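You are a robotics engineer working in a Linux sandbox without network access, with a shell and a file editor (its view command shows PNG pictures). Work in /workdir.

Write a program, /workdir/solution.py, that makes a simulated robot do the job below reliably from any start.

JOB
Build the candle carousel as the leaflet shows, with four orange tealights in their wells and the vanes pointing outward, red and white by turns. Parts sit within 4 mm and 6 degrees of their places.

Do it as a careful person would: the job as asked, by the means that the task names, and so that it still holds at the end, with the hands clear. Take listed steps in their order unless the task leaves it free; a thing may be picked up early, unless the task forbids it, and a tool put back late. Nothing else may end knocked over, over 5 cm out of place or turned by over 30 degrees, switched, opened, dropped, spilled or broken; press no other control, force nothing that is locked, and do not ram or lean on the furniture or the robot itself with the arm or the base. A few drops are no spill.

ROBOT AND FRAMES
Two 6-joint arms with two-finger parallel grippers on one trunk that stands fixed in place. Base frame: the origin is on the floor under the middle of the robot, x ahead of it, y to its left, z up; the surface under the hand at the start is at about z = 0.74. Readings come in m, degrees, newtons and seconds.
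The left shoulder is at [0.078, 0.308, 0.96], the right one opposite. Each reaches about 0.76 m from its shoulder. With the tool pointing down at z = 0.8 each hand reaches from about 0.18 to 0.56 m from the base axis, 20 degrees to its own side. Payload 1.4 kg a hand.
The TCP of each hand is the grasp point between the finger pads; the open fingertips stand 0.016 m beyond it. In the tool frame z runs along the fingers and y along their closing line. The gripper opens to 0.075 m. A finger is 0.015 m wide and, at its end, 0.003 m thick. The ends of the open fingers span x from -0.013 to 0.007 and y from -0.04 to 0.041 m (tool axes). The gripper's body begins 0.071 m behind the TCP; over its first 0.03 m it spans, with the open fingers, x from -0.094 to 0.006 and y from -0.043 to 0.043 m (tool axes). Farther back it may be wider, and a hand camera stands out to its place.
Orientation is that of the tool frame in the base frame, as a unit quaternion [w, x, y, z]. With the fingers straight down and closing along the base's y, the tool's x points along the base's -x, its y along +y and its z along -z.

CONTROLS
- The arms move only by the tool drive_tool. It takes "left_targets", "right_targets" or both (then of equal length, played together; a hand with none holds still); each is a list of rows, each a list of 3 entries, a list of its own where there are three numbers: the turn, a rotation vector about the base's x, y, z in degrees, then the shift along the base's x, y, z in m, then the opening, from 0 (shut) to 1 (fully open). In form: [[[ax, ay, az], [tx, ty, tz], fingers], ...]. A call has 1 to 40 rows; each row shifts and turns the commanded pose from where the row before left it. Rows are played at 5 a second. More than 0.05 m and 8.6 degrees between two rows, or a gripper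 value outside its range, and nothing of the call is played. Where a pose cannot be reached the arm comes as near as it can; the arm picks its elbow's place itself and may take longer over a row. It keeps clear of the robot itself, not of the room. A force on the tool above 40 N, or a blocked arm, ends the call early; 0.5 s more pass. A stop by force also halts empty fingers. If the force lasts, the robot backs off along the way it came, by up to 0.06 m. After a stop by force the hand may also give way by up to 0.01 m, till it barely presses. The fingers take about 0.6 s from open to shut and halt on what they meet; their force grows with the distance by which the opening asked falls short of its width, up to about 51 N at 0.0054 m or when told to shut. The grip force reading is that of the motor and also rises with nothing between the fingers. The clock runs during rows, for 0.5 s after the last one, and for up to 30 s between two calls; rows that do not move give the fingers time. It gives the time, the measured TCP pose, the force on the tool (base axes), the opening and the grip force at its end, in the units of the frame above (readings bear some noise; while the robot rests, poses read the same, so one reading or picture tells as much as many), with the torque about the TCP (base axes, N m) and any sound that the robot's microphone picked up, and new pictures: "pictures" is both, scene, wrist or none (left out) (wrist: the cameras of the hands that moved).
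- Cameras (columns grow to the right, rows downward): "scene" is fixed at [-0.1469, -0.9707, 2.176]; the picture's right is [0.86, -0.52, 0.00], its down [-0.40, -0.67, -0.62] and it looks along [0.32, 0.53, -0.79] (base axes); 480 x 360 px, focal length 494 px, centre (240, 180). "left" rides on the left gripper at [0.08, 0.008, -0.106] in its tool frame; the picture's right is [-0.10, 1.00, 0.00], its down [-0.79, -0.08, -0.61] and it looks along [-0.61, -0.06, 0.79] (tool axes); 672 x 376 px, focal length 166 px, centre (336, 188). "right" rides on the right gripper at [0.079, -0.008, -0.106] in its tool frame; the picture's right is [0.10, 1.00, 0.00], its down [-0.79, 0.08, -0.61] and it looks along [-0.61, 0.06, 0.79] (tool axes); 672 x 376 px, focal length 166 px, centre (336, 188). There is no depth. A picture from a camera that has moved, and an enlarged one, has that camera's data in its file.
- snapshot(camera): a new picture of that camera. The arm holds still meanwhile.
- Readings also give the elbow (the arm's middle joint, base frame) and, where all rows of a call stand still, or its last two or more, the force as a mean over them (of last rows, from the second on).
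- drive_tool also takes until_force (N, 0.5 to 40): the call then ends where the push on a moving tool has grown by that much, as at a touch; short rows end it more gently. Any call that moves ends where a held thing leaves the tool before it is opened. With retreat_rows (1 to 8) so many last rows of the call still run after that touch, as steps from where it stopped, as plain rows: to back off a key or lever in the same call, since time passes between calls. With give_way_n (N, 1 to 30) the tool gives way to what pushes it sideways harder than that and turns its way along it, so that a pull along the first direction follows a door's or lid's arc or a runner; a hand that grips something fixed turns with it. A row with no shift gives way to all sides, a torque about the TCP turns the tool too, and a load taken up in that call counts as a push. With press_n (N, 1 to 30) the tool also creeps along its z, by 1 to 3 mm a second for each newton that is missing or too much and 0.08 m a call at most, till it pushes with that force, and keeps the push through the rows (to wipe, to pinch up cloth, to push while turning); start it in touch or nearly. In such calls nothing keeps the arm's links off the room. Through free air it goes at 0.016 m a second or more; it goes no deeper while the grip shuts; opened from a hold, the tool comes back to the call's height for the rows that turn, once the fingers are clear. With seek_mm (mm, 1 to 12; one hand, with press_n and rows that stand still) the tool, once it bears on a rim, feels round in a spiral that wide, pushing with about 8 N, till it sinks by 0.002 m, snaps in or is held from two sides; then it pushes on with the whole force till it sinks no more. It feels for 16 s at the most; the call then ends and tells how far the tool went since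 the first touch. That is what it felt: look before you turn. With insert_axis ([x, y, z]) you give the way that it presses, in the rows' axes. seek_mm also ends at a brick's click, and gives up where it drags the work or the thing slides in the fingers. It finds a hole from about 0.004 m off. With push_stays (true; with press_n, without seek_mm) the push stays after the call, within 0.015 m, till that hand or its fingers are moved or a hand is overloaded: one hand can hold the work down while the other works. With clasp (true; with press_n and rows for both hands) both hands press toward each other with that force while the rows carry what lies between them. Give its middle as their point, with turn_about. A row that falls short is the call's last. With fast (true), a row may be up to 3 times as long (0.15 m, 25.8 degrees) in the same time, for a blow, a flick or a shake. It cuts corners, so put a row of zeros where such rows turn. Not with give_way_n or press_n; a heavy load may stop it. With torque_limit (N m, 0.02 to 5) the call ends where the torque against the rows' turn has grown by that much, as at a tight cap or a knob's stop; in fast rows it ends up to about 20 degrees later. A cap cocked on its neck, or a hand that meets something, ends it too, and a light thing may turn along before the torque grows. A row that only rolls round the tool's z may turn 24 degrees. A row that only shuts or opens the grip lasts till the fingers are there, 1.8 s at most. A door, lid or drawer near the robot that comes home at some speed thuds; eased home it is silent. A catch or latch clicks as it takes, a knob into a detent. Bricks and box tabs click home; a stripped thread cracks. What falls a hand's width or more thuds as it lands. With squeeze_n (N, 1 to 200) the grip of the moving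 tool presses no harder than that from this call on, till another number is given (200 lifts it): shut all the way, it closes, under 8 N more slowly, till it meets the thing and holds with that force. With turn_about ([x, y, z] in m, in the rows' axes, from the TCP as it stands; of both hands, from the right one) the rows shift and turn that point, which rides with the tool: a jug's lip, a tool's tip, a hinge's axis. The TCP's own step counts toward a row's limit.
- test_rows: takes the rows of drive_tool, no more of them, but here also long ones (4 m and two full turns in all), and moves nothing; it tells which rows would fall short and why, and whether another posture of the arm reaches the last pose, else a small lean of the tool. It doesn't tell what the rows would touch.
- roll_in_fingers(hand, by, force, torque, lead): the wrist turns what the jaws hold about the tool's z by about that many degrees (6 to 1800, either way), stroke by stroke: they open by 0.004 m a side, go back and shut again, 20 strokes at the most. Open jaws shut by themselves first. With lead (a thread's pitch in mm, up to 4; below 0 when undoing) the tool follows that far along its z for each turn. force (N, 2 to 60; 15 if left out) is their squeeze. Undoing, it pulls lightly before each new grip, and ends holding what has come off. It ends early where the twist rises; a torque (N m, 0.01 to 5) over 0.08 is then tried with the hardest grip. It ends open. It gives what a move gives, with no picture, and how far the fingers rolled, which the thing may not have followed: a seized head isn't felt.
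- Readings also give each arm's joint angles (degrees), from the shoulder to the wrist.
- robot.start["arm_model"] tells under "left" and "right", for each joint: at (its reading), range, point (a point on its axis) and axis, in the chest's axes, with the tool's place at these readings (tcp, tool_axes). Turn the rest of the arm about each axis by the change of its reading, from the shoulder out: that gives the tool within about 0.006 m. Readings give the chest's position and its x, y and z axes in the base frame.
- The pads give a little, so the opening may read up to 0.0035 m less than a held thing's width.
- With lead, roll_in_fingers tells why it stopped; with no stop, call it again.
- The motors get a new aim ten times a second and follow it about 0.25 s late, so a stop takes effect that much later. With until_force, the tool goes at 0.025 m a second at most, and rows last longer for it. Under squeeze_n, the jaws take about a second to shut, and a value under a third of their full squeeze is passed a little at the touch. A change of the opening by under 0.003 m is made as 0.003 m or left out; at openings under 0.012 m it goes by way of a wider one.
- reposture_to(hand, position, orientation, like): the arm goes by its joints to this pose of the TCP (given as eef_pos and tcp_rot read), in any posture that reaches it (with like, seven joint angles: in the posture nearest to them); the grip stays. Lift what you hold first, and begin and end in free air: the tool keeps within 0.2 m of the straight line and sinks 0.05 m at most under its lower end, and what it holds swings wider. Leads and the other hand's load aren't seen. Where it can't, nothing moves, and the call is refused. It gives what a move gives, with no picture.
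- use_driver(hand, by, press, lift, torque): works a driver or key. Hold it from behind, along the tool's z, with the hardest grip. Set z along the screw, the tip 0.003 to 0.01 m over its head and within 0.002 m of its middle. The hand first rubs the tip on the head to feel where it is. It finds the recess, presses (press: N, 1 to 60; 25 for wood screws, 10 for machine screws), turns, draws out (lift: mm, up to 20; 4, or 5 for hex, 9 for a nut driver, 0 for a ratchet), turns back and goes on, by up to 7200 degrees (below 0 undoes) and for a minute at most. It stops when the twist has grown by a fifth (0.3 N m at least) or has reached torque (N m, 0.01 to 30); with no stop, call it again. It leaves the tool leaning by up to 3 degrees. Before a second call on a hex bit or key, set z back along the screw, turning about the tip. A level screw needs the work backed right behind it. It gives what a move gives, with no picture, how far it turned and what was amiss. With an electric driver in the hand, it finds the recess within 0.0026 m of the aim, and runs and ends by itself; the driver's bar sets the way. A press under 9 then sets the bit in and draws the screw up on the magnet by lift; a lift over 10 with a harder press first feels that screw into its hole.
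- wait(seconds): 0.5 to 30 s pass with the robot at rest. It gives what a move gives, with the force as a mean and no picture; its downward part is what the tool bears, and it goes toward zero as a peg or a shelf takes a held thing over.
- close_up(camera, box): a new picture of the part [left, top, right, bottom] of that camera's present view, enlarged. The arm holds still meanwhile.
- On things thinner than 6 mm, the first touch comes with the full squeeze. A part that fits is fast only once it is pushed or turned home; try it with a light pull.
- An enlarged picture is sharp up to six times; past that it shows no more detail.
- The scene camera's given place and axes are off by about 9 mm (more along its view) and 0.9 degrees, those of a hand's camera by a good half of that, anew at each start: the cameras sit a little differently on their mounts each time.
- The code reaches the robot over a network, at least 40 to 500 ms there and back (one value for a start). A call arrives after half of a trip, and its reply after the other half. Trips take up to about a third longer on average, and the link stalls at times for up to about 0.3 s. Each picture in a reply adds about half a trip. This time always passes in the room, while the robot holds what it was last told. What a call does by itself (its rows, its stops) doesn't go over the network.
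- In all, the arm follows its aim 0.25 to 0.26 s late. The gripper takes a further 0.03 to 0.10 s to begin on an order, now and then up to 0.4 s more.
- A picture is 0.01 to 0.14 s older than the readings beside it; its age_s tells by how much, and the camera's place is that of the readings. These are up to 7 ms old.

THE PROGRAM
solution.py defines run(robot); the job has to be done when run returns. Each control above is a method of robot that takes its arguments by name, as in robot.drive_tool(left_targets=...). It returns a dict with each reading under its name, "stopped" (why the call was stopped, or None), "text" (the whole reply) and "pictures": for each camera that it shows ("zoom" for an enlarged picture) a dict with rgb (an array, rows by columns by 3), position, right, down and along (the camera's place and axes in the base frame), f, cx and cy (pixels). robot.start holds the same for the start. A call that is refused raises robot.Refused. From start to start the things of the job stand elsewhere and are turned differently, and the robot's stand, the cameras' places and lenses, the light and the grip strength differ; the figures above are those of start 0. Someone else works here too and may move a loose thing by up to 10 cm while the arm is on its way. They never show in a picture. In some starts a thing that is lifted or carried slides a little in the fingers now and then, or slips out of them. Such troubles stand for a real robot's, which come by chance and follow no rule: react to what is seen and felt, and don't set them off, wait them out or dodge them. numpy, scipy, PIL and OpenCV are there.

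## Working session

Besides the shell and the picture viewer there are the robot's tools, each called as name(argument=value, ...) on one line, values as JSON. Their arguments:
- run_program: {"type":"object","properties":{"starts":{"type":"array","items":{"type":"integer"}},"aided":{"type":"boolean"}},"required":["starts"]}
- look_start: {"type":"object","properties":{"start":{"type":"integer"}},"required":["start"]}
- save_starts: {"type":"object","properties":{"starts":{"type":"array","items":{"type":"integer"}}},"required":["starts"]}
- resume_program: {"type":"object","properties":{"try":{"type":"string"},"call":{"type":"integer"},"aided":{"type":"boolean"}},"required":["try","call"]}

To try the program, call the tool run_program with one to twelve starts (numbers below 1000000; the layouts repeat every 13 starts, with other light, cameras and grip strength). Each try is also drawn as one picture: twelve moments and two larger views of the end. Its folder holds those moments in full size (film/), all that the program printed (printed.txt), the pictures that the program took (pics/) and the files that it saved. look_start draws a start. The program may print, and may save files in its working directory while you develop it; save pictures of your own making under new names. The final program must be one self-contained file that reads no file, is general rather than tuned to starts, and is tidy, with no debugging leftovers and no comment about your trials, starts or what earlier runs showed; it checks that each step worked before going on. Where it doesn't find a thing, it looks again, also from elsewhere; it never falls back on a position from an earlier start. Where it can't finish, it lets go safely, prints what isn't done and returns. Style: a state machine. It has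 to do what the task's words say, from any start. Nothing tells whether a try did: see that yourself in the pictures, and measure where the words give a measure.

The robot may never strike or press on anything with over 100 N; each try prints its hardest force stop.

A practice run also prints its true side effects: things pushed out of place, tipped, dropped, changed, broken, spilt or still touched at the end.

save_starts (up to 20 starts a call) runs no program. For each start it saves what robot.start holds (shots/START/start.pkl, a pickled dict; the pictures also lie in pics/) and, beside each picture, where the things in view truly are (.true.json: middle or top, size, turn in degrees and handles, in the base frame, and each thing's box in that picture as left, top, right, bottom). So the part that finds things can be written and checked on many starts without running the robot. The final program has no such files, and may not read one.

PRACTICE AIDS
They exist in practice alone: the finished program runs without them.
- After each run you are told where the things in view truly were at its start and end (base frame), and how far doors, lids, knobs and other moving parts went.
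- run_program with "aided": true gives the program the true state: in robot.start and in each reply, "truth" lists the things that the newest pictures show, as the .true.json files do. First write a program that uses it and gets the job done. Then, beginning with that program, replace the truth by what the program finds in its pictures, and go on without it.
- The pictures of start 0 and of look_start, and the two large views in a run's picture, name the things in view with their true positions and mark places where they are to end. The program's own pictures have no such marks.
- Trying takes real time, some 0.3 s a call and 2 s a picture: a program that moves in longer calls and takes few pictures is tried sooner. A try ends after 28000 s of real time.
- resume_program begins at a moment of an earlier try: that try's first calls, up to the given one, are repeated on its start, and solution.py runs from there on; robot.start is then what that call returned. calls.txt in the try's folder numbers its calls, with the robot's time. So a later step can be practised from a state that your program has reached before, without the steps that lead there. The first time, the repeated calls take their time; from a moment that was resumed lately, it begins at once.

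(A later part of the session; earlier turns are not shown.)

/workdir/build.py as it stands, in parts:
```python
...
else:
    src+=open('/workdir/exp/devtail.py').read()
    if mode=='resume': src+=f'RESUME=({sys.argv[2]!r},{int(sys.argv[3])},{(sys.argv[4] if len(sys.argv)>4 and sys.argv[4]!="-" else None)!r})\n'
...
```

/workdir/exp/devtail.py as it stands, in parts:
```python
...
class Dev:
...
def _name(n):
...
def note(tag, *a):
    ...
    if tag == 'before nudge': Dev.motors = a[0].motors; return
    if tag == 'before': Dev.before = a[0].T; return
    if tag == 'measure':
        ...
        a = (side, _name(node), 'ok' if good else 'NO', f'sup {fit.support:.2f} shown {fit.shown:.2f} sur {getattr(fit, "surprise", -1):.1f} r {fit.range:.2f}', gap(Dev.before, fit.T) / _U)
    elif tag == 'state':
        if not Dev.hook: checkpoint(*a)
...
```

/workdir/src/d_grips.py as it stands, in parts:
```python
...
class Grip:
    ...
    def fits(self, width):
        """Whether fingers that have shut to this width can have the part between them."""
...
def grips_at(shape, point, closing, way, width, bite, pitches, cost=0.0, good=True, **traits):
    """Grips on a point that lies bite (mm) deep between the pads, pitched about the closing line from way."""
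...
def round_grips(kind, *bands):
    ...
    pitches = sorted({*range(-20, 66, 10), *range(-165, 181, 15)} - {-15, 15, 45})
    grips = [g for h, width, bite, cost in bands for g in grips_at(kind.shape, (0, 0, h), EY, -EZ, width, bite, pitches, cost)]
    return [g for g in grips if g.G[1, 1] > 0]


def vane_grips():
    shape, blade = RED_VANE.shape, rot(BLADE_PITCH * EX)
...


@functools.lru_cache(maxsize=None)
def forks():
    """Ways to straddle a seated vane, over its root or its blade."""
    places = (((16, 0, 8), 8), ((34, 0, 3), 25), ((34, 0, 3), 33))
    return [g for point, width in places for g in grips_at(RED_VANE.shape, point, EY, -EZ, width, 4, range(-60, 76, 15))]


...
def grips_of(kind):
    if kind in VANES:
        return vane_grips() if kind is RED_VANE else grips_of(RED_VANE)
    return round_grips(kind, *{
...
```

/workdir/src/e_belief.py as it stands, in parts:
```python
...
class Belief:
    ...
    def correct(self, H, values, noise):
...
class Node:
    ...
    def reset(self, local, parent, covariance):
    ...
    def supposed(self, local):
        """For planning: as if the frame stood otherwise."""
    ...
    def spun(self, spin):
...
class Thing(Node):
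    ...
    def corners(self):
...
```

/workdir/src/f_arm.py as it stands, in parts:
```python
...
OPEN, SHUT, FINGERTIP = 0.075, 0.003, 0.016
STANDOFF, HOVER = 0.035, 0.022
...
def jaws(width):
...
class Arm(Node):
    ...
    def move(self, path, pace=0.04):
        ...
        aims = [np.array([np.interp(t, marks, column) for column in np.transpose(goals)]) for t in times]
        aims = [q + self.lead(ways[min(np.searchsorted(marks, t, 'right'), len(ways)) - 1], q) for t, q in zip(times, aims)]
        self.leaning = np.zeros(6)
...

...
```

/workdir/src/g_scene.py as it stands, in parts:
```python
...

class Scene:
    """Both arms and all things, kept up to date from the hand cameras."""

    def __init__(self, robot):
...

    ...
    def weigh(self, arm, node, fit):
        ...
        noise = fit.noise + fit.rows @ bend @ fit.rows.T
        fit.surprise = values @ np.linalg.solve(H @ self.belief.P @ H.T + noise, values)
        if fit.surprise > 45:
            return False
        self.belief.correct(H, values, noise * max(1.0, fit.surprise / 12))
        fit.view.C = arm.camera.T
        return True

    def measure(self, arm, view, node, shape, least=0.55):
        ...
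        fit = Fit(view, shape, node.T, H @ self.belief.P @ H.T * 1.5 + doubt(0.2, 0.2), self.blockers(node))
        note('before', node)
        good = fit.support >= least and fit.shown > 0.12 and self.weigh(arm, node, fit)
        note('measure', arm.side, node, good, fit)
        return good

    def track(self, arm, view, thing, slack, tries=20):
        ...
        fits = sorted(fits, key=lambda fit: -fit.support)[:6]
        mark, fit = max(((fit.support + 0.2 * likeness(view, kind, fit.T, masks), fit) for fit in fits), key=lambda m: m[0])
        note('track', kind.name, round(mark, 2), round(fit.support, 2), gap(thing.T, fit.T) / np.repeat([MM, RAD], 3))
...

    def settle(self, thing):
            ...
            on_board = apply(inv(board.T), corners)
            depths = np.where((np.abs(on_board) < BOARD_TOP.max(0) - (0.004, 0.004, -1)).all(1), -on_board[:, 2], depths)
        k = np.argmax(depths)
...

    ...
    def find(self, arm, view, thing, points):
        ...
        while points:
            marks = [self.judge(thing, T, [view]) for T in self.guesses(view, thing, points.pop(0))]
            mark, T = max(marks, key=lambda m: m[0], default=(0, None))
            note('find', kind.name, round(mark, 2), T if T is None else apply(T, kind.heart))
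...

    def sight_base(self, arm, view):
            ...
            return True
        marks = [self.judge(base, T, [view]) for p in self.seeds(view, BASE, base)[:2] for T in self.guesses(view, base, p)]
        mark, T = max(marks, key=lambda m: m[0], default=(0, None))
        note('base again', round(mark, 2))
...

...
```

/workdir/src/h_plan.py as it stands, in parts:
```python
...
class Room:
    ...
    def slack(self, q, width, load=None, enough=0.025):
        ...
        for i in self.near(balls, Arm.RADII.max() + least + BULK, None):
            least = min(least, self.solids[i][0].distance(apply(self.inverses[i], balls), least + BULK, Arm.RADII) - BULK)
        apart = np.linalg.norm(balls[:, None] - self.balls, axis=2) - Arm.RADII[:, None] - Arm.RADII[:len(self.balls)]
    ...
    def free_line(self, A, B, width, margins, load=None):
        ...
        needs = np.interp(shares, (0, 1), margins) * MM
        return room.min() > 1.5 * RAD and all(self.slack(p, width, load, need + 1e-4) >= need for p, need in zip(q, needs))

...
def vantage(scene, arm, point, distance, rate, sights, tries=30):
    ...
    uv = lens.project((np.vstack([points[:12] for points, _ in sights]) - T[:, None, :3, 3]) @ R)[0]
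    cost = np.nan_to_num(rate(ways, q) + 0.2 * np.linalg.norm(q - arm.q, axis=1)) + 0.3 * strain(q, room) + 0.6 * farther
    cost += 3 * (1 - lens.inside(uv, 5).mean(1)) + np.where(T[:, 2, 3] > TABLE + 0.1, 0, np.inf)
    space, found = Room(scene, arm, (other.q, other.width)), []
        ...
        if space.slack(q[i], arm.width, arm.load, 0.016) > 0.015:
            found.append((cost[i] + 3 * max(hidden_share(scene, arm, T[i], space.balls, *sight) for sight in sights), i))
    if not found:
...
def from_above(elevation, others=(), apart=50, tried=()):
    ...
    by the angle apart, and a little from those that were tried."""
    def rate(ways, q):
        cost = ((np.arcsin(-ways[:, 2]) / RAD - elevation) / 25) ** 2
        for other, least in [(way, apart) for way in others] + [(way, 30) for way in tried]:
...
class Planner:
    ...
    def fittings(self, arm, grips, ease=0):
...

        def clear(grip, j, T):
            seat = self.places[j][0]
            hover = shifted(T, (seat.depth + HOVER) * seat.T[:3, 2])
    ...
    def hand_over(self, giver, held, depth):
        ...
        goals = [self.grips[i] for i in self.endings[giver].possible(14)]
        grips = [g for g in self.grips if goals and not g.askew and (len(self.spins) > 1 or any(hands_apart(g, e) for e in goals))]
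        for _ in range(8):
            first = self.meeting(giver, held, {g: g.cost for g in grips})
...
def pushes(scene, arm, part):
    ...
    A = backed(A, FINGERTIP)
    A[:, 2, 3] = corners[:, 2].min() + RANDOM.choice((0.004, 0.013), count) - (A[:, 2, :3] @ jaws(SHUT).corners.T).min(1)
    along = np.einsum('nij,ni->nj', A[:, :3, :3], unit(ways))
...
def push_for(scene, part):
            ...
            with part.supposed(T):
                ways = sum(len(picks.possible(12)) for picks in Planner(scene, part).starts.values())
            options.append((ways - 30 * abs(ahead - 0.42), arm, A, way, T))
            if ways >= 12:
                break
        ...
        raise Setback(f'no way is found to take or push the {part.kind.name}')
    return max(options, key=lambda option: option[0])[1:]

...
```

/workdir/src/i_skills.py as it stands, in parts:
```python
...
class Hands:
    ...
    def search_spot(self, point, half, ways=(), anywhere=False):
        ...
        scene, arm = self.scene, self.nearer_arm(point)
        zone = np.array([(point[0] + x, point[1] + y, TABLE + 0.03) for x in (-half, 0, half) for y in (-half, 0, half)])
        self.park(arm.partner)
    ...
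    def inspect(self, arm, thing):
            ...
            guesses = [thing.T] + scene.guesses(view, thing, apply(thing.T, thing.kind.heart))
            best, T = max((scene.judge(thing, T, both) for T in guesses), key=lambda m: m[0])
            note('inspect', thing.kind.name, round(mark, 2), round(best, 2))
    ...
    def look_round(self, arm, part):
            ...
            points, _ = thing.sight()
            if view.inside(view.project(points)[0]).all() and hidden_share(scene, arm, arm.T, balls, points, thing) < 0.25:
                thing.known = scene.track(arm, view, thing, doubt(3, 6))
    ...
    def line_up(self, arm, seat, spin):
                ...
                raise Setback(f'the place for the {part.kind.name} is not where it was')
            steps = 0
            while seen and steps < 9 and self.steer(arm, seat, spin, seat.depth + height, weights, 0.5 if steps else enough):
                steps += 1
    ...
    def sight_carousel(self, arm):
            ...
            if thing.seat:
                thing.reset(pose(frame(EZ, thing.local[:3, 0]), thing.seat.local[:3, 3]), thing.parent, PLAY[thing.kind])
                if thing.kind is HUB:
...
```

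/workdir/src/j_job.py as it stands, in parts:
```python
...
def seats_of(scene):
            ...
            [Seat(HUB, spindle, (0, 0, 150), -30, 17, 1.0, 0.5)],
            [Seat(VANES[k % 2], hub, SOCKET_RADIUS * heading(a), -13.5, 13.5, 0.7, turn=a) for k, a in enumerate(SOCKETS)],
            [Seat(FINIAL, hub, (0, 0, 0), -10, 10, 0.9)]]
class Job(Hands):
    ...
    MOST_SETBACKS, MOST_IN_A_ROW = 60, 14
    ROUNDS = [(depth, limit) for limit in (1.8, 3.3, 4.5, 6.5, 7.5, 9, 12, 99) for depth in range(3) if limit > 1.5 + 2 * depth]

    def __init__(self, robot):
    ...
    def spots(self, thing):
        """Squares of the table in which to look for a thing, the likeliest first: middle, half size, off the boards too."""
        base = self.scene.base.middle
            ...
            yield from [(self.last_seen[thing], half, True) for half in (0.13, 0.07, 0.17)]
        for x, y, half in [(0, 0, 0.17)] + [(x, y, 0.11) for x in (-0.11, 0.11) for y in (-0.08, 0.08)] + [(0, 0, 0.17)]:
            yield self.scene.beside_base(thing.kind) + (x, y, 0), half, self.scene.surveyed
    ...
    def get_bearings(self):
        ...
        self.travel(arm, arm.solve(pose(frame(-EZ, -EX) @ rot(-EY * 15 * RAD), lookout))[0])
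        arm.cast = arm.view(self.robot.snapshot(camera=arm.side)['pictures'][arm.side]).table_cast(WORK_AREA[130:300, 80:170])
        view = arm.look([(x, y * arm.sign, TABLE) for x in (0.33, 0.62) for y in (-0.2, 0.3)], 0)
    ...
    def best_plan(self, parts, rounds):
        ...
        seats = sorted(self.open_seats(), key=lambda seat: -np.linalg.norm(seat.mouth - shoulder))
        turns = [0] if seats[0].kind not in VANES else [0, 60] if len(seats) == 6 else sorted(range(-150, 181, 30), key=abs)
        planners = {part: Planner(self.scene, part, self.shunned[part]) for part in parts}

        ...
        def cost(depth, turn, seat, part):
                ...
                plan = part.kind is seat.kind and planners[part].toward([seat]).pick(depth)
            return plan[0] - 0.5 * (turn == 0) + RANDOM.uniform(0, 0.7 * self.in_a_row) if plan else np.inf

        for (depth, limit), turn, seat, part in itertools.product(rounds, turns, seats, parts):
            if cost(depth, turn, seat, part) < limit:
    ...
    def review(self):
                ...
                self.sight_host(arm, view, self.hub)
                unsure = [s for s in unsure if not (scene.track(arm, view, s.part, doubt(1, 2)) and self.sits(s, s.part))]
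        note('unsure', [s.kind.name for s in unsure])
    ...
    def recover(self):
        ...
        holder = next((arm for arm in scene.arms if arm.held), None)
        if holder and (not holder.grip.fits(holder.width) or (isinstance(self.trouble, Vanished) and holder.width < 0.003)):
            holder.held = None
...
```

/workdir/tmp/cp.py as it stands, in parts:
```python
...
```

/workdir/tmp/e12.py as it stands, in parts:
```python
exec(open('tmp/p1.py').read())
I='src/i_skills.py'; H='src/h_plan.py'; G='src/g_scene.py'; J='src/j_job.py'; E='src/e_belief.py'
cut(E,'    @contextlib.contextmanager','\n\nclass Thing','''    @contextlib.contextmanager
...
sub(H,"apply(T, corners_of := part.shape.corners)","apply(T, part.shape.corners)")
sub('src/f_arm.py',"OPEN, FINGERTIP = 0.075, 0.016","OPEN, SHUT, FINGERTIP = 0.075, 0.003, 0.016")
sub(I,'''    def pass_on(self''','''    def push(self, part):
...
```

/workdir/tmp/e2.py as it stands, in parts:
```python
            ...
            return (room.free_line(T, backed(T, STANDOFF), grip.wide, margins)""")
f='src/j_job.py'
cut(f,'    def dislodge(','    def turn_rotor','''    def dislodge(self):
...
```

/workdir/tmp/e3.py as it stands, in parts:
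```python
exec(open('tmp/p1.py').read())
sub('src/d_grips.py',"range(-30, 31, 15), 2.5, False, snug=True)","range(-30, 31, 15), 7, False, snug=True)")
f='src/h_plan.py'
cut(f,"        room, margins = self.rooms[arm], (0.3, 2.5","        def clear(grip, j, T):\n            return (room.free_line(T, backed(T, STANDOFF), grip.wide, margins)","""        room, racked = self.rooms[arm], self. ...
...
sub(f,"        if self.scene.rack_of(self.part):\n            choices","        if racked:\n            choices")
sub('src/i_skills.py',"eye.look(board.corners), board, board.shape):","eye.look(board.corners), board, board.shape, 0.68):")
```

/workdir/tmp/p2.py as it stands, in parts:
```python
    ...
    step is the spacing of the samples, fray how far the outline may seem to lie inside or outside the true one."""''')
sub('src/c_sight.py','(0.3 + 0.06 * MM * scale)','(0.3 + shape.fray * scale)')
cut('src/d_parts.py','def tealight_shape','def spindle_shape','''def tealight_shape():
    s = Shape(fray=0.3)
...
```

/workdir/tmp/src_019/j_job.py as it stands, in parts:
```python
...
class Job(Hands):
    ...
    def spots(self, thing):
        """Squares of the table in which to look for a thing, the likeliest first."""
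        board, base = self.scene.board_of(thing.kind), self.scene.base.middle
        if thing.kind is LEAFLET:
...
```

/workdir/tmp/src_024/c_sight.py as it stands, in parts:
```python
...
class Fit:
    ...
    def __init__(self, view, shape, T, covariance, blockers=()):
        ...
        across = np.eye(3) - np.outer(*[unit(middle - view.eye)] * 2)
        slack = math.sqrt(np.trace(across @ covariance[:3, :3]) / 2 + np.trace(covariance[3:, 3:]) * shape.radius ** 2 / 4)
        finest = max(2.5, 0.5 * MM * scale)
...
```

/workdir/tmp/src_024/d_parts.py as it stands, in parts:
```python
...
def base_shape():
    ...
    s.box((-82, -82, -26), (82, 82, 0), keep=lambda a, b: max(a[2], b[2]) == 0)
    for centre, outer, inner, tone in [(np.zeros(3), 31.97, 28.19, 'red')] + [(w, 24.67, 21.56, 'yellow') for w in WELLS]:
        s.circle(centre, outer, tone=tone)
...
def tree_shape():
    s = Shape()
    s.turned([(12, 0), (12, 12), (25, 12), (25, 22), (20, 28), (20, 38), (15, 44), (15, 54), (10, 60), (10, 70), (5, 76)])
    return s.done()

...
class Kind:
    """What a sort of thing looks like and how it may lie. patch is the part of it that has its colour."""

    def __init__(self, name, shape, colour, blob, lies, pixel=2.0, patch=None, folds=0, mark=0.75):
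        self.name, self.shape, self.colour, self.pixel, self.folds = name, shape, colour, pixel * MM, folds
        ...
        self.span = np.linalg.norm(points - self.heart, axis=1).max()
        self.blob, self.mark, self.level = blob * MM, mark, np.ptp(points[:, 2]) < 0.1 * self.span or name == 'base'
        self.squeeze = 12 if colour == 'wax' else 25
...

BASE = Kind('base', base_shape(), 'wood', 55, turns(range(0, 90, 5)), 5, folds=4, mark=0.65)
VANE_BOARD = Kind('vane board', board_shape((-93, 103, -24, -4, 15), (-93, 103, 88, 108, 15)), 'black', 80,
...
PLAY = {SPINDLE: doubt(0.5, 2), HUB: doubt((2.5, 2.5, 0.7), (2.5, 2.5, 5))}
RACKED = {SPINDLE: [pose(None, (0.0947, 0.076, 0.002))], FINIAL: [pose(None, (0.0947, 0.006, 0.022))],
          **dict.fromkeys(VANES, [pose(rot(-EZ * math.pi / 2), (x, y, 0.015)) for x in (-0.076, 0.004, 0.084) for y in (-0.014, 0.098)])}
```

```bash
cd /workdir && cat > tmp/e4.py <<'EOF'
exec(open('tmp/p1.py').read())
f='src/c_sight.py'
sub(f,"        slack = math.sqrt(np.trace(across @ covariance[:3, :3]) / 2 + np.trace(covariance[3:, 3:]) * shape.radius ** 2 / 4)",
"""        shifting, turning = np.trace(across @ covariance[:3, :3]), np.trace(covariance[3:, 3:])
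        slack = math.sqrt(shifting / 2 + turning * shape.radius ** 2 / 4)""")
f='src/d_grips.py'
sub(f,"    grips = [g for h, width, bite, cost in bands for g in grips_at(kind.shape, (0, 0, h), EY, -EZ, width, bite, pitches, cost)]\n    return [g for g in grips if g.G[1, 1] > 0]",
"""    return [g for h, width, bite, cost in bands
            for g in grips_at(kind.shape, (0, 0, h), EY, -EZ, width, bite, pitches, cost) if g.G[1, 1] > 0]""")
cut(f,"def vane_grips","@functools.lru_cache(maxsize=None)\ndef forks",'''def root_grips():
    """Grips on a vane's root: from above, a little rolled, from the side, on the peg, and across its edges."""
    at = functools.partial(grips_at, RED_VANE.shape)
    for x, z, bite, cost in ((11, 7, 4, 0), (16, 7, 4, 0.1), (3, 7, 4, 0.2), (13, 9, 3, 0.4)):
        yield from at((x, 0, z), EY, -EZ, 8, bite, range(-165, 181, 15), cost)
    for x, roll in itertools.product((12, 16), (4, -4, 8, -8)):
        R, width = rot(roll * RAD * EX), 8 + abs(roll) / 7
        yield from at((x, 0, 8), R[:, 1], -R[:, 2], width, 3.5, range(-30, 46, 15), roll ** 2 / 16, askew=True)
    for way in (EY, -EY):
        yield from at((15, 0, 6.25), EZ, way, 12.5, 3.5, range(-45, 46, 15), 0.5, False)
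        yield from at((0, 0, -6), EX, way, 8, 3, range(-60, 61, 20), 1.0, False)
    yield from at((0, 0, -9.5), EX, EZ, 8, 3, range(-60, 61, 15), 0.8, False)
    for roll in [a * RAD for a in range(0, 360, 15) if a % 90]:
        R, width = rot(roll * EX), 8 * abs(math.cos(roll)) + 12.5 * abs(math.sin(roll))
        for bite, cost in ((6, 1.2), (3.5, 2.0)):
            cost += abs(wrap(roll, math.pi / 2))
            yield from at((14, 0, 6.25), R[:, 1], -R[:, 2], width, bite, range(-60, 61, 20), cost, False, askew=True)


def blade_grips():
    """Grips on a vane's blade: by its faces, and as a last resort by its edges."""
    at, blade = functools.partial(grips_at, RED_VANE.shape), rot(BLADE_PITCH * EX)
    for point, way in (((64, -8, 0), EY), ((64, 8, 0), -EY)):
        yield from at(blade @ point + BLADE_AXIS * EZ, blade[:, 2], blade @ way, 2.2, 7, range(-40, 41, 20), 0.4, False)
    yield from at((72, 0, BLADE_AXIS), blade[:, 2], -EX, 2.2, 7, range(-40, 41, 20), 0.3, False)
    yield from at((72, 0, BLADE_AXIS), blade[:, 1], -blade[:, 2], 44, 3.5, range(-30, 31, 15), 7, False, snug=True)


''')
sub(f,"return vane_grips() if kind is RED_VANE else","return [*root_grips(), *blade_grips()] if kind is RED_VANE else")
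sub(f,"""    places = (((16, 0, 8), 8), ((34, 0, 3), 25), ((34, 0, 3), 33))
    return [g for point, width in places for g in grips_at(RED_VANE.shape, point, EY, -EZ, width, 4, range(-60, 76, 15))]""",
"""    return [g for point, width in (((16, 0, 8), 8), ((34, 0, 3), 25), ((34, 0, 3), 33))
            for g in grips_at(RED_VANE.shape, point, EY, -EZ, width, 4, range(-60, 76, 15))]""")
f='src/d_parts.py'
sub(f,"    for centre, outer, inner, tone in [(np.zeros(3), 31.97, 28.19, 'red')] + [(w, 24.67, 21.56, 'yellow') for w in WELLS]:",
"    rings = [(np.zeros(3), 31.97, 28.19, 'red')] + [(well, 24.67, 21.56, 'yellow') for well in WELLS]\n    for centre, outer, inner, tone in rings:")
sub(f,"(15, 44), (15, 54), (10, 60), (10, 70), (5, 76)])","(15, 44), (15, 54),\n              (10, 60), (10, 70), (5, 76)])")
sub(f,"""RACKED = {SPINDLE: [pose(None, (0.0947, 0.076, 0.002))], FINIAL: [pose(None, (0.0947, 0.006, 0.022))],
          **dict.fromkeys(VANES, [pose(rot(-EZ * math.pi / 2), (x, y, 0.015)) for x in (-0.076, 0.004, 0.084) for y in (-0.014, 0.098)])}""",
"""VANE_HOLES = [pose(rot(-EZ * math.pi / 2), (x, y, 0.015)) for x in (-0.076, 0.004, 0.084) for y in (-0.014, 0.098)]
RACKED = {SPINDLE: [pose(None, (0.0947, 0.076, 0.002))], FINIAL: [pose(None, (0.0947, 0.006, 0.022))],
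          RED_VANE: VANE_HOLES, WHITE_VANE: VANE_HOLES}""")
sub(f,'''    """What a sort of thing looks like and how it may lie. patch is the part of it that has its colour."""

    def __init__(self, name, shape, colour, blob, lies, pixel=2.0, patch=None, folds=0, mark=0.75):''','''    """What a sort of thing looks like and how it may lie. patch is the part of it that has its colour;
    a level one is searched for as if seen from straight above."""

    def __init__(self, name, shape, colour, blob, lies, pixel=2.0, patch=None, folds=0, mark=0.75, level=False):''')
sub(f,"blob * MM, mark, np.ptp(points[:, 2]) < 0.1 * self.span or name == 'base'","blob * MM, mark, level or np.ptp(points[:, 2]) < 0.1 * self.span")
sub(f,"5, folds=4, mark=0.65)","5, folds=4, mark=0.65, level=True)")
f='src/f_arm.py'
sub(f,"""        aims = [q + self.lead(ways[min(np.searchsorted(marks, t, 'right'), len(ways)) - 1], q) for t, q in zip(times, aims)]""",
"""        legs = np.minimum(np.searchsorted(marks, times, 'right'), len(ways)) - 1
        aims = [q + self.lead(ways[leg], q) for leg, q in zip(legs, aims)]""")
f='src/g_scene.py'
sub(f,"""        mark, fit = max(((fit.support + 0.2 * likeness(view, kind, fit.T, masks), fit) for fit in fits), key=lambda m: m[0])""",
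"""        mark, fit = highest((fit.support + 0.2 * likeness(view, kind, fit.T, masks), fit) for fit in fits)""")
sub(f,"""            depths = np.where((np.abs(on_board) < BOARD_TOP.max(0) - (0.004, 0.004, -1)).all(1), -on_board[:, 2], depths)""",
"""            over = (np.abs(on_board) < BOARD_TOP.max(0) - 0.004)[:, :2].all(1)
            depths = np.where(over, -on_board[:, 2], depths)""")
sub(f,"""        marks = [self.judge(base, T, [view]) for p in self.seeds(view, BASE, base)[:2] for T in self.guesses(view, base, p)]
        mark, T = max(marks, key=lambda m: m[0], default=(0, None))""","""        guesses = [T for point in self.seeds(view, BASE, base)[:2] for T in self.guesses(view, base, point)]
        mark, T = highest(self.judge(base, T, [view]) for T in guesses)""")
sub(f,"""            marks = [self.judge(thing, T, [view]) for T in self.guesses(view, thing, points.pop(0))]
            mark, T = max(marks, key=lambda m: m[0], default=(0, None))""","""            mark, T = highest(self.judge(thing, T, [view]) for T in self.guesses(view, thing, points.pop(0)))""")
sub(f,"""

class Scene:""",'''

def highest(marked):
    """Of some pairs of a mark and a finding, the one with the highest mark."""
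    return max(marked, key=lambda pair: pair[0], default=(0, None))


class Scene:''')
sub(f,"""        good = fit.support >= least and fit.shown > 0.12 and self.weigh(arm, node, fit)
        note('measure', arm.side, node, good, fit)
        return good""","""        note('fit', arm.side, node, fit, least)
        return fit.support >= least and fit.shown > 0.12 and self.weigh(arm, node, fit)""")
sub(f,"        note('before', node)\n","")
sub(f,"""        fit.surprise = values @ np.linalg.solve(H @ self.belief.P @ H.T + noise, values)
        if fit.surprise > 45:
            return False
        self.belief.correct(H, values, noise * max(1.0, fit.surprise / 12))""","""        surprise = values @ np.linalg.solve(H @ self.belief.P @ H.T + noise, values)
        note('surprise', surprise)
        if surprise > 45:
            return False
        self.belief.correct(H, values, noise * max(1.0, surprise / 12))""")
f='exp/devtail.py'
cut(f,"    if tag == 'before': Dev.before","    elif tag == 'state':","""    if tag == 'surprise':
        if a[0] < 25: return
        a = (round(a[0]),)
    if tag == 'fit':
        side, node, fit, least = a; tag = 'measure'
        a = (side, _name(node), 'ok' if fit.support >= least and fit.shown > 0.12 else 'NO', f'sup {fit.support:.2f} shown {fit.shown:.2f} r {fit.range:.2f}', gap(node.T, fit.T) / _U)
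""")
f='src/h_plan.py'
sub(f,"""            least = min(least, self.solids[i][0].distance(apply(self.inverses[i], balls), least + BULK, Arm.RADII) - BULK)""",
"""            least = self.solids[i][0].distance(apply(self.inverses[i], balls), least + BULK, Arm.RADII) - BULK""")
sub(f,"""        return room.min() > 1.5 * RAD and all(self.slack(p, width, load, need + 1e-4) >= need for p, need in zip(q, needs))""",
"""        free = (self.slack(p, width, load, need + 1e-4) >= need for p, need in zip(q, needs))
        return room.min() > 1.5 * RAD and all(free)""")
sub(f,"""    cost = np.nan_to_num(rate(ways, q) + 0.2 * np.linalg.norm(q - arm.q, axis=1)) + 0.3 * strain(q, room) + 0.6 * farther
    cost += 3 * (1""","""    cost = np.nan_to_num(rate(ways, q) + 0.2 * np.linalg.norm(q - arm.q, axis=1)) + 0.3 * strain(q, room)
    cost += 0.6 * farther + 3 * (1""")
sub(f,"""            found.append((cost[i] + 3 * max(hidden_share(scene, arm, T[i], space.balls, *sight) for sight in sights), i))""",
"""            hidden = max(hidden_share(scene, arm, T[i], space.balls, *sight) for sight in sights)
            found.append((cost[i] + 3 * hidden, i))""")
sub(f,"""        grips = [g for g in self.grips if goals and not g.askew and (len(self.spins) > 1 or any(hands_apart(g, e) for e in goals))]""",
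"""        grips = [g for g in self.grips
                 if not (g.askew or g.snug) and any(len(self.spins) > 1 or hands_apart(g, goal) for goal in goals)]""")
sub(f,"""    A[:, 2, 3] = corners[:, 2].min() + RANDOM.choice((0.004, 0.013), count) - (A[:, 2, :3] @ jaws(SHUT).corners.T).min(1)""",
"""    heights = corners[:, 2].min() + RANDOM.choice((0.004, 0.013), count)
    A[:, 2, 3] = heights - (A[:, 2, :3] @ jaws(SHUT).corners.T).min(1)""")
sub(f,"""                ways = sum(len(picks.possible(12)) for picks in Planner(scene, part).starts.values())
            options.append((ways - 30 * abs(ahead - 0.42), arm, A, way, T))
            if ways >= 12:""","""                grips = sum(len(picks.possible(12)) for picks in Planner(scene, part).starts.values())
            options.append((grips - 30 * abs(ahead - 0.42), (arm, A, way, T)))
            if grips >= 12:""")
sub(f,"    return max(options, key=lambda option: option[0])[1:]","    return highest(options)[1]")
sub(f,"    def rate(ways, q):\n        cost = ((np.arcsin","    def rate(ways, _):\n        cost = ((np.arcsin")
sub(f,"        def clear(grip, j, T):\n            return (room.free_line(T, backed(T, STANDOFF), grip.wide","        def clear(grip, _, T):\n            return (room.free_line(T, backed(T, STANDOFF), grip.wide")
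f='src/i_skills.py'
sub(f,"""        zone = np.array([(point[0] + x, point[1] + y, TABLE + 0.03) for x in (-half, 0, half) for y in (-half, 0, half)])""",
"""        zone = np.array([(x, y, 0) for x in (-1, 0, 1) for y in (-1, 0, 1)]) * half + (*point[:2], TABLE + 0.03)""")
sub(f,"""            if view.inside(view.project(points)[0]).all() and hidden_share(scene, arm, arm.T, balls, points, thing) < 0.25:""",
"""            in_view = view.inside(view.project(points)[0]).all()
            if in_view and hidden_share(scene, arm, arm.T, balls, points, thing) < 0.25:""")
sub(f,"""            steps = 0
            while seen and steps < 9 and self.steer(arm, seat, spin, seat.depth + height, weights, 0.5 if steps else enough):""",
"""            steps, goal = 0, seat.depth + height
            while seen and steps < 9 and self.steer(arm, seat, spin, goal, weights, 0.5 if steps else enough):""")
sub(f,"""                thing.reset(pose(frame(EZ, thing.local[:3, 0]), thing.seat.local[:3, 3]), thing.parent, PLAY[thing.kind])""",
"""                upright = pose(frame(EZ, thing.local[:3, 0]), thing.seat.local[:3, 3])
                thing.reset(upright, thing.parent, PLAY[thing.kind])""")
sub(f,"best, T = max((scene.judge(thing, T, both) for T in guesses), key=lambda m: m[0])","best, T = highest(scene.judge(thing, T, both) for T in guesses)")
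f='src/j_job.py'
sub(f,"""            [Seat(VANES[k % 2], hub, SOCKET_RADIUS * heading(a), -13.5, 13.5, 0.7, turn=a) for k, a in enumerate(SOCKETS)],""",
"""            [Seat(kind, hub, SOCKET_RADIUS * heading(a), -13.5, 13.5, 0.7, turn=a)
             for kind, a in zip(VANES * 3, SOCKETS)],""")
sub(f,"""    ROUNDS = [(depth, limit) for limit in (1.8, 3.3, 4.5, 6.5, 7.5, 9, 12, 99) for depth in range(3) if limit > 1.5 + 2 * depth]""",
"""    ROUNDS = [(depth, limit) for limit in (1.8, 3.3, 4.5, 6.5, 7.5, 9, 12, 99)
              for depth in range(3) if limit > 1.5 + 2 * depth]""")
sub(f,'''"""Squares of the table in which to look for a thing, the likeliest first: middle, half size, off the boards too."""''',
'''"""Squares of the table in which to look for a thing, the likeliest first.
        Each has its middle, half its size, and whether things off the boards count too."""''')
sub(f,"""        for x, y, half in [(0, 0, 0.17)] + [(x, y, 0.11) for x in (-0.11, 0.11) for y in (-0.08, 0.08)] + [(0, 0, 0.17)]:""",
"""        quarters = [(x, y, 0.11) for x in (-0.11, 0.11) for y in (-0.08, 0.08)]
        for x, y, half in [(0, 0, 0.17), *quarters, (0, 0, 0.17)]:""")
sub(f,"""        arm.cast = arm.view(self.robot.snapshot(camera=arm.side)['pictures'][arm.side]).table_cast(WORK_AREA[130:300, 80:170])""",
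"""        whole = arm.view(self.robot.snapshot(camera=arm.side)['pictures'][arm.side])
        arm.cast = whole.table_cast(WORK_AREA[130:300, 80:170])""")
sub(f,"""        turns = [0] if seats[0].kind not in VANES else [0, 60] if len(seats) == 6 else sorted(range(-150, 181, 30), key=abs)""",
"""        angles = [0]
        if seats[0].kind in VANES:
            angles = [0, 60] if len(seats) == 6 else sorted(range(-150, 181, 30), key=abs)""")
sub(f,"itertools.product(rounds, turns, seats, parts)","itertools.product(rounds, angles, seats, parts)")
sub(f,"""                unsure = [s for s in unsure if not (scene.track(arm, view, s.part, doubt(1, 2)) and self.sits(s, s.part))]""",
"""                unsure = [seat for seat in unsure
                          if not (scene.track(arm, view, seat.part, doubt(1, 2)) and self.sits(seat, seat.part))]""")
sub(f,"""        if holder and (not holder.grip.fits(holder.width) or (isinstance(self.trouble, Vanished) and holder.width < 0.003)):""",
"""        vanished = holder and isinstance(self.trouble, Vanished) and holder.width < 0.003
        if vanished or (holder and not holder.grip.fits(holder.width)):""")
EOF
./py tmp/e4.py && ./py build.py final && ./py tmp/lint.py; ./py build.py dev; cat tmp/dry.py | head -30
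```

```text
final 2638 lines
attrs never read set()
dev 2785 lines
"""Dry run: the state machine from a checkpoint, with perfect arms and no vision."""
import sys,time; sys.path.insert(0,'/workdir'); sys.path.insert(0,'/workdir/tmp')
from cp import *
import io
def dry(run,n=None,verbose=False,seed=None,state='choose',prep=None):
    if n is None:
        n=int([l.split()[0] for l in open(path(run)+'/notes.txt') if 'state CHOOSE' in l][0])
    m,job=at(run,n); sc=job.scene; log=[]; moves=[0]
    if seed is not None: m.RANDOM.bit_generator.state=np.random.default_rng(seed).bit_generator.state
    def note(tag,*a):
        if tag=='plan': log.append(f'{a[0][:5]}:d{a[1]},c{a[2]},t{a[3]}')
        if tag=='setback': log.append(f'!!{a[0]}')
        if tag=='fork': log.append(f'fork{a[2]}')
        if tag=='carry' and (a[1]!='fit' or a[0]>3): log.append(f'{a[1][0]}{a[0]}')
        if tag=='enter': log.append(f'[{a[0].side[0]}{a[0].q[2]*57.3:.0f}]')
        if verbose and tag=='state': print(a[1].__name__,round(time.process_time()))
    m.note=note
    def goto(a,q):
        for _ in range(2):
            a.motors=a.motors+a.motor_step(q); a.weights[1]=a.loads(a.motors); a.place()
    def move(a,p,pace=0): goto(a,p[-1]); moves[0]+=1
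    def nudge(a,point,step,w):
        dq=a.best_step(point,step,w)
        if dq.any(): goto(a,a.q+dq)
        return bool(dq.any())
    def fingers(a,w,squeeze=0): a.width=w if w else a.want
    class V(m.Lens):
        pass
    def look(a,pts,border=0): return a.lens()
    A=m.Arm; A.move=move; A.nudge=nudge; A.relax=lambda a:None; A.fingers=fingers; A.look=look
```

```bash
cd /workdir && sed -n 30,60p tmp/dry.py; (timeout 550 ./py tmp/dry.py 027_start16 027_start24 > tmp/o1.txt 2>&1 &) ; timeout 550 ./py tmp/dry.py 027_start23 027_start25 2>&1 | cut -c1-700; sleep 5; cut -c1-700 tmp/o1.txt
```

```text
    A=m.Arm; A.move=move; A.nudge=nudge; A.relax=lambda a:None; A.fingers=fingers; A.look=look
    take=m.Hands.take
    def take2(s,arm,part,grip): arm.want=grip.width-0.001; take(s,arm,part,grip)
    m.Hands.take=take2
    m.Scene.measure=lambda *a,**k:True; m.Scene.track=lambda *a,**k:True; m.Scene.scan=lambda *a,**k:None
    m.Scene.guesses=lambda *a:[]; m.Scene.judge=lambda s,t,T,v,c=None:(1.0,T); m.likeness=lambda *a:0.0
    let=m.Hands.let_go
    def let2(s,arm,host=None):
        p=arm.held; let(s,arm,host)
        if host: p.local=job.seat.local@job.spin
    m.Hands.let_go=let2
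    if state=='choose':
        done=set()
        for l in open(path(run)+'/notes.txt'):
            if 'state PICK' in l and int(l.split()[0])>n:
                other,_=m.restore(f'{path(run)}/cp_{l.split()[0]}.pkl'); i=other.scene.things.index(other.part)
                t=sc.things[i]
                if i not in done and not t.seat and (not t.known or np.linalg.norm(t.middle-other.part.middle)<0.12):
                    t.local=sc.base.T@m.inv(other.scene.base.T)@other.part.T; t.known=True; done.add(i); t.loosen(m.doubt(3,1)); sc.settle(t)
        job.MOST_IN_A_ROW=3
    if prep: prep(m,job)
    t=time.process_time(); job.run(getattr(job,state))
    dry.m,dry.job=m,job
    log=[k if len(g)==1 else f"{k} x{len(g)}" for k,g in ((k,list(g)) for k,g in __import__("itertools").groupby(log))]
    print(run,' '.join(log),'| moves',moves[0],'cpu',round(time.process_time()-t))
if __name__=='__main__':
    for r in sys.argv[1:]: dry(r)
Traceback (most recent call last):
  File "/workdir/tmp/dry.py", line 56, in <module>
    for r in sys.argv[1:]: dry(r)
                           ~~~^^^
  File "/workdir/tmp/dry.py", line 51, in dry
    t=time.process_time(); job.run(getattr(job,state))
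                           ~~~~~~~^^^^^^^^^^^^^^^^^^^^
  File "solution.py", line 2383, in run
    state = state()
  File "solution.py", line 2550, in pick
    self.pick_up(self.arm, part, grip)
    ~~~~~~~~~~~~^^^^^^^^^^^^^^^^^^^^^^
  File "solution.py", line 2131, in pick_up
    self.take(arm, part, grip, 8 if board else part.kind.squeeze)
    ~~~~~~~~~^^^^^^^^^^^^^^^^^^^^^^^^^^^^^^^^^^^^^^^^^^^^^^^^^^^^
TypeError: dry.<locals>.take2() takes 4 positional arguments but 5 were given
Traceback (most recent call last):
  File "/workdir/tmp/dry.py", line 56, in <module>
    for r in sys.argv[1:]: dry(r)
                           ~~~^^^
  File "/workdir/tmp/dry.py", line 51, in dry
    t=time.process_time(); job.run(getattr(job,state))
                           ~~~~~~~^^^^^^^^^^^^^^^^^^^^
  File "solution.py", line 2383, in run
    state = state()
  File "solution.py", line 2550, in pick
    self.pick_up(self.arm, part, grip)
    ~~~~~~~~~~~~^^^^^^^^^^^^^^^^^^^^^^
  File "solution.py", line 2131, in pick_up
    self.take(arm, part, grip, 8 if board else part.kind.squeeze)
    ~~~~~~~~~^^^^^^^^^^^^^^^^^^^^^^^^^^^^^^^^^^^^^^^^^^^^^^^^^^^^
TypeError: dry.<locals>.take2() takes 4 positional arguments but 5 were given
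```

```bash
cd /workdir && sed -i 's/def take2(s,arm,part,grip): arm.want=grip.width-0.001; take(s,arm,part,grip)/def take2(s,arm,part,grip,sq): arm.want=grip.width-0.001; take(s,arm,part,grip,sq)/' tmp/dry.py; (timeout 550 ./py tmp/dry.py 027_start16 027_start24 > tmp/o1.txt 2>&1 &) ; timeout 550 ./py tmp/dry.py 027_start23 027_start25 2>&1 | cut -c1-700; sleep 15; cut -c1-700 tmp/o1.txt
```

```text
The carousel is built.
027_start23 teali:d0,c0.8,t0 x2 [l72] teali:d0,c-0.43,t0 x2 [l87] teali:d0,c-0.48,t0 x2 [l103] teali:d0,c-0.48,t0 [l117] spind:d0,c-0.48,t0 [l108] tree:d1,c7.17,t0 h2.77 [r85] hub:d0,c-0.45,t0 [l83] white:d0,c1.79,t0 x2 [r82] white:d0,c1.57,t-30 x2 fork-30 [r62] red v:d0,c3.3,t60 x2 fork60 [r79] red v:d2,c5.32,t0 h5.15 h2.85 [r87] white:d2,c4.46,t0 h4.77 h2.4 [r76] red v:d2,c5.21,t60 fork60 h4.76 h2.17 [r73] finia:d0,c-0.48,t0 [l93] | moves 204 cpu 69
The carousel is built.
027_start25 teali:d0,c0.12,t0 x2 [r111] teali:d0,c0.68,t0 x2 [l74] teali:d0,c0.43,t0 x2 [l79] teali:d0,c0.35,t0 [l90] spind:d0,c-0.34,t0 [l76] tree:d0,c-0.12,t0 [l85] hub:d0,c-0.42,t0 [r94] red v:d0,c0.89,t0 x2 [r71] red v:d0,c1.2,t0 x2 [r75] white:d0,c1.56,t0 x2 [r69] red v:d2,c4.65,t0 h4.02 h2.55 [r74] white:d2,c5.04,t0 h5.06 h3.95 [r78] white:d0,c4.2,t-120 fork-120 [r78] finia:d0,c-0.12,t0 [l80] | moves 175 cpu 33
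The carousel is built.
027_start16 teali:d0,c1.47,t0 x2 [l77] teali:d0,c-0.46,t0 x2 [l74] teali:d0,c-0.48,t0 x2 [l95] teali:d0,c-0.48,t0 [l94] spind:d0,c-0.37,t0 [l98] tree:d0,c-0.16,t0 [l85] hub:d0,c-0.15,t0 [l72] white:d0,c1.77,t0 x2 [l64] white:d0,c0.67,t30 x2 fork30 [l72] red v:d2,c4.6,t0 h4.13 h2.41 [l82] red v:d2,c4.49,t0 h4.61 h2.05 [r71] red v:d2,c11.93,t120 fork101 fork24 h4.31 h1.99 [r73] white:d2,c8.59,t-60 fork-60 h4.8 h2.17 [r71] finia:d0,c-0.37,t0 [l85] | moves 221 cpu 39
The carousel is built.
027_start24 teali:d0,c0.51,t0 x2 [l75] teali:d0,c-0.47,t0 x2 [l73] teali:d0,c-0.48,t0 x2 [l92] teali:d0,c-0.48,t0 [l107] spind:d0,c-0.32,t0 [l97] tree:d0,c-0.16,t0 [l86] hub:d0,c-0.36,t0 [l88] white:d0,c1.6,t0 x2 [r67] red v:d0,c1.66,t-60 x2 fork-60 [r66] white:d0,c1.66,t0 x2 [r62] red v:d0,c2.76,t90 x2 fork90 [r63] white:d2,c8.66,t0 h6.19 h3.91 [r61] red v:d2,c6.47,t0 h4.89 h2.4 [r75] finia:d0,c-0.36,t0 [l83] | moves 178 cpu 27
```

```bash
cd /workdir && cat > tmp/e5.py <<'EOF'
exec(open('tmp/p1.py').read())
f='src/j_job.py'
cut(f,"        planners = {part: Planner(","            return plan[0] - 0.5",'''
        @functools.lru_cache(maxsize=None)
        def planner(part, _):
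            return Planner(self.scene, part, self.shunned[part])

        @functools.lru_cache(maxsize=None)
        def cost(depth, turn, seat, part):
            with self.hub.supposed(self.hub.spun(turn * RAD)):
                plan = part.kind is seat.kind and planner(part, turn).toward([seat]).pick(depth)
''')
sub(f,"def planner(part, _):\n            return Planner","def planner(part, _turn):\n            return Planner")
EOF
./py tmp/e5.py; ./py build.py dev; (timeout 550 ./py tmp/dry.py 027_start16 027_start24 > tmp/o1.txt 2>&1 &) ; timeout 550 ./py tmp/dry.py 024_start7 027_start13 2>&1 | cut -c1-700; sleep 25; cut -c1-700 tmp/o1.txt
```

```text
dev 2788 lines
The carousel is built.
024_start7 teali:d0,c1.16,t0 x2 [l60] teali:d0,c-0.41,t0 teali:d0,c-0.4,t0 [l75] teali:d0,c-0.48,t0 x2 [l81] teali:d0,c1.91,t0 [l56] spind:d0,c-0.37,t0 [l85] tree:d0,c-0.06,t0 [l73] hub:d0,c-0.22,t0 [l75] red v:d0,c1.6,t0 x2 [r70] white:d0,c1.12,t0 x2 [r66] white:d0,c1.49,t-90 x2 fork-33 fork-62 [r81] red v:d0,c2.66,t30 x2 fork30 [r66] white:d2,c6.92,t180 fork117 fork49 fork24 h5.22 h3.12 [r66] red v:d2,c8.53,t0 h6.92 h4.8 f3.01 [r58] finia:d0,c-0.18,t0 [l70] | moves 210 cpu 36
The carousel is built.
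027_start13 teali:d0,c0.68,t0 x2 [l75] teali:d0,c0.51,t0 x2 [l72] teali:d0,c-0.45,t0 x2 [l76] teali:d0,c3.47,t0 f3.02 [l49] spind:d0,c-0.36,t0 [l81] tree:d0,c0.03,t0 [r102] hub:d0,c-0.18,t0 [l71] white:d0,c1.08,t0 x2 [r72] red v:d0,c1.46,t0 x2 [r84] white:d0,c0.6,t0 x2 [r78] red v:d0,c1.14,t0 x2 [r71] white:d2,c6.03,t-30 fork-30 h4.65 h2.45 [r82] red v:d2,c4.41,t0 h4.6 h2.89 [r65] finia:d0,c-0.14,t0 [l85] | moves 173 cpu 33
The carousel is built.
027_start16 teali:d0,c1.47,t0 x2 [l77] teali:d0,c-0.46,t0 x2 [l74] teali:d0,c-0.48,t0 x2 [l95] teali:d0,c-0.48,t0 [l94] spind:d0,c-0.37,t0 [l98] tree:d0,c-0.16,t0 [l85] hub:d0,c-0.15,t0 [l72] white:d0,c1.77,t0 x2 [l64] white:d0,c0.67,t30 x2 fork30 [l72] red v:d2,c4.6,t0 h4.13 h2.41 [l82] red v:d2,c4.49,t0 h4.61 h2.05 [r71] red v:d2,c9.85,t90 fork90 h4.82 h2.56 [r68] white:d2,c8.75,t-30 fork-30 h4.99 h2.13 [r71] finia:d0,c-0.37,t0 [l85] | moves 215 cpu 45
The carousel is built.
027_start24 teali:d0,c0.51,t0 x2 [l75] teali:d0,c-0.47,t0 x2 [l73] teali:d0,c-0.48,t0 x2 [l92] teali:d0,c-0.48,t0 [l107] spind:d0,c-0.32,t0 [l97] tree:d0,c-0.16,t0 [l86] hub:d0,c-0.36,t0 [l88] white:d0,c1.6,t0 x2 [r67] red v:d0,c1.66,t-60 x2 fork-60 [r66] white:d0,c1.66,t0 x2 [r62] red v:d0,c2.76,t90 x2 fork90 [r63] white:d2,c8.66,t0 h6.19 h3.91 [r61] red v:d2,c6.47,t0 h4.89 h2.4 [r75] finia:d0,c-0.36,t0 [l83] | moves 178 cpu 29
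```

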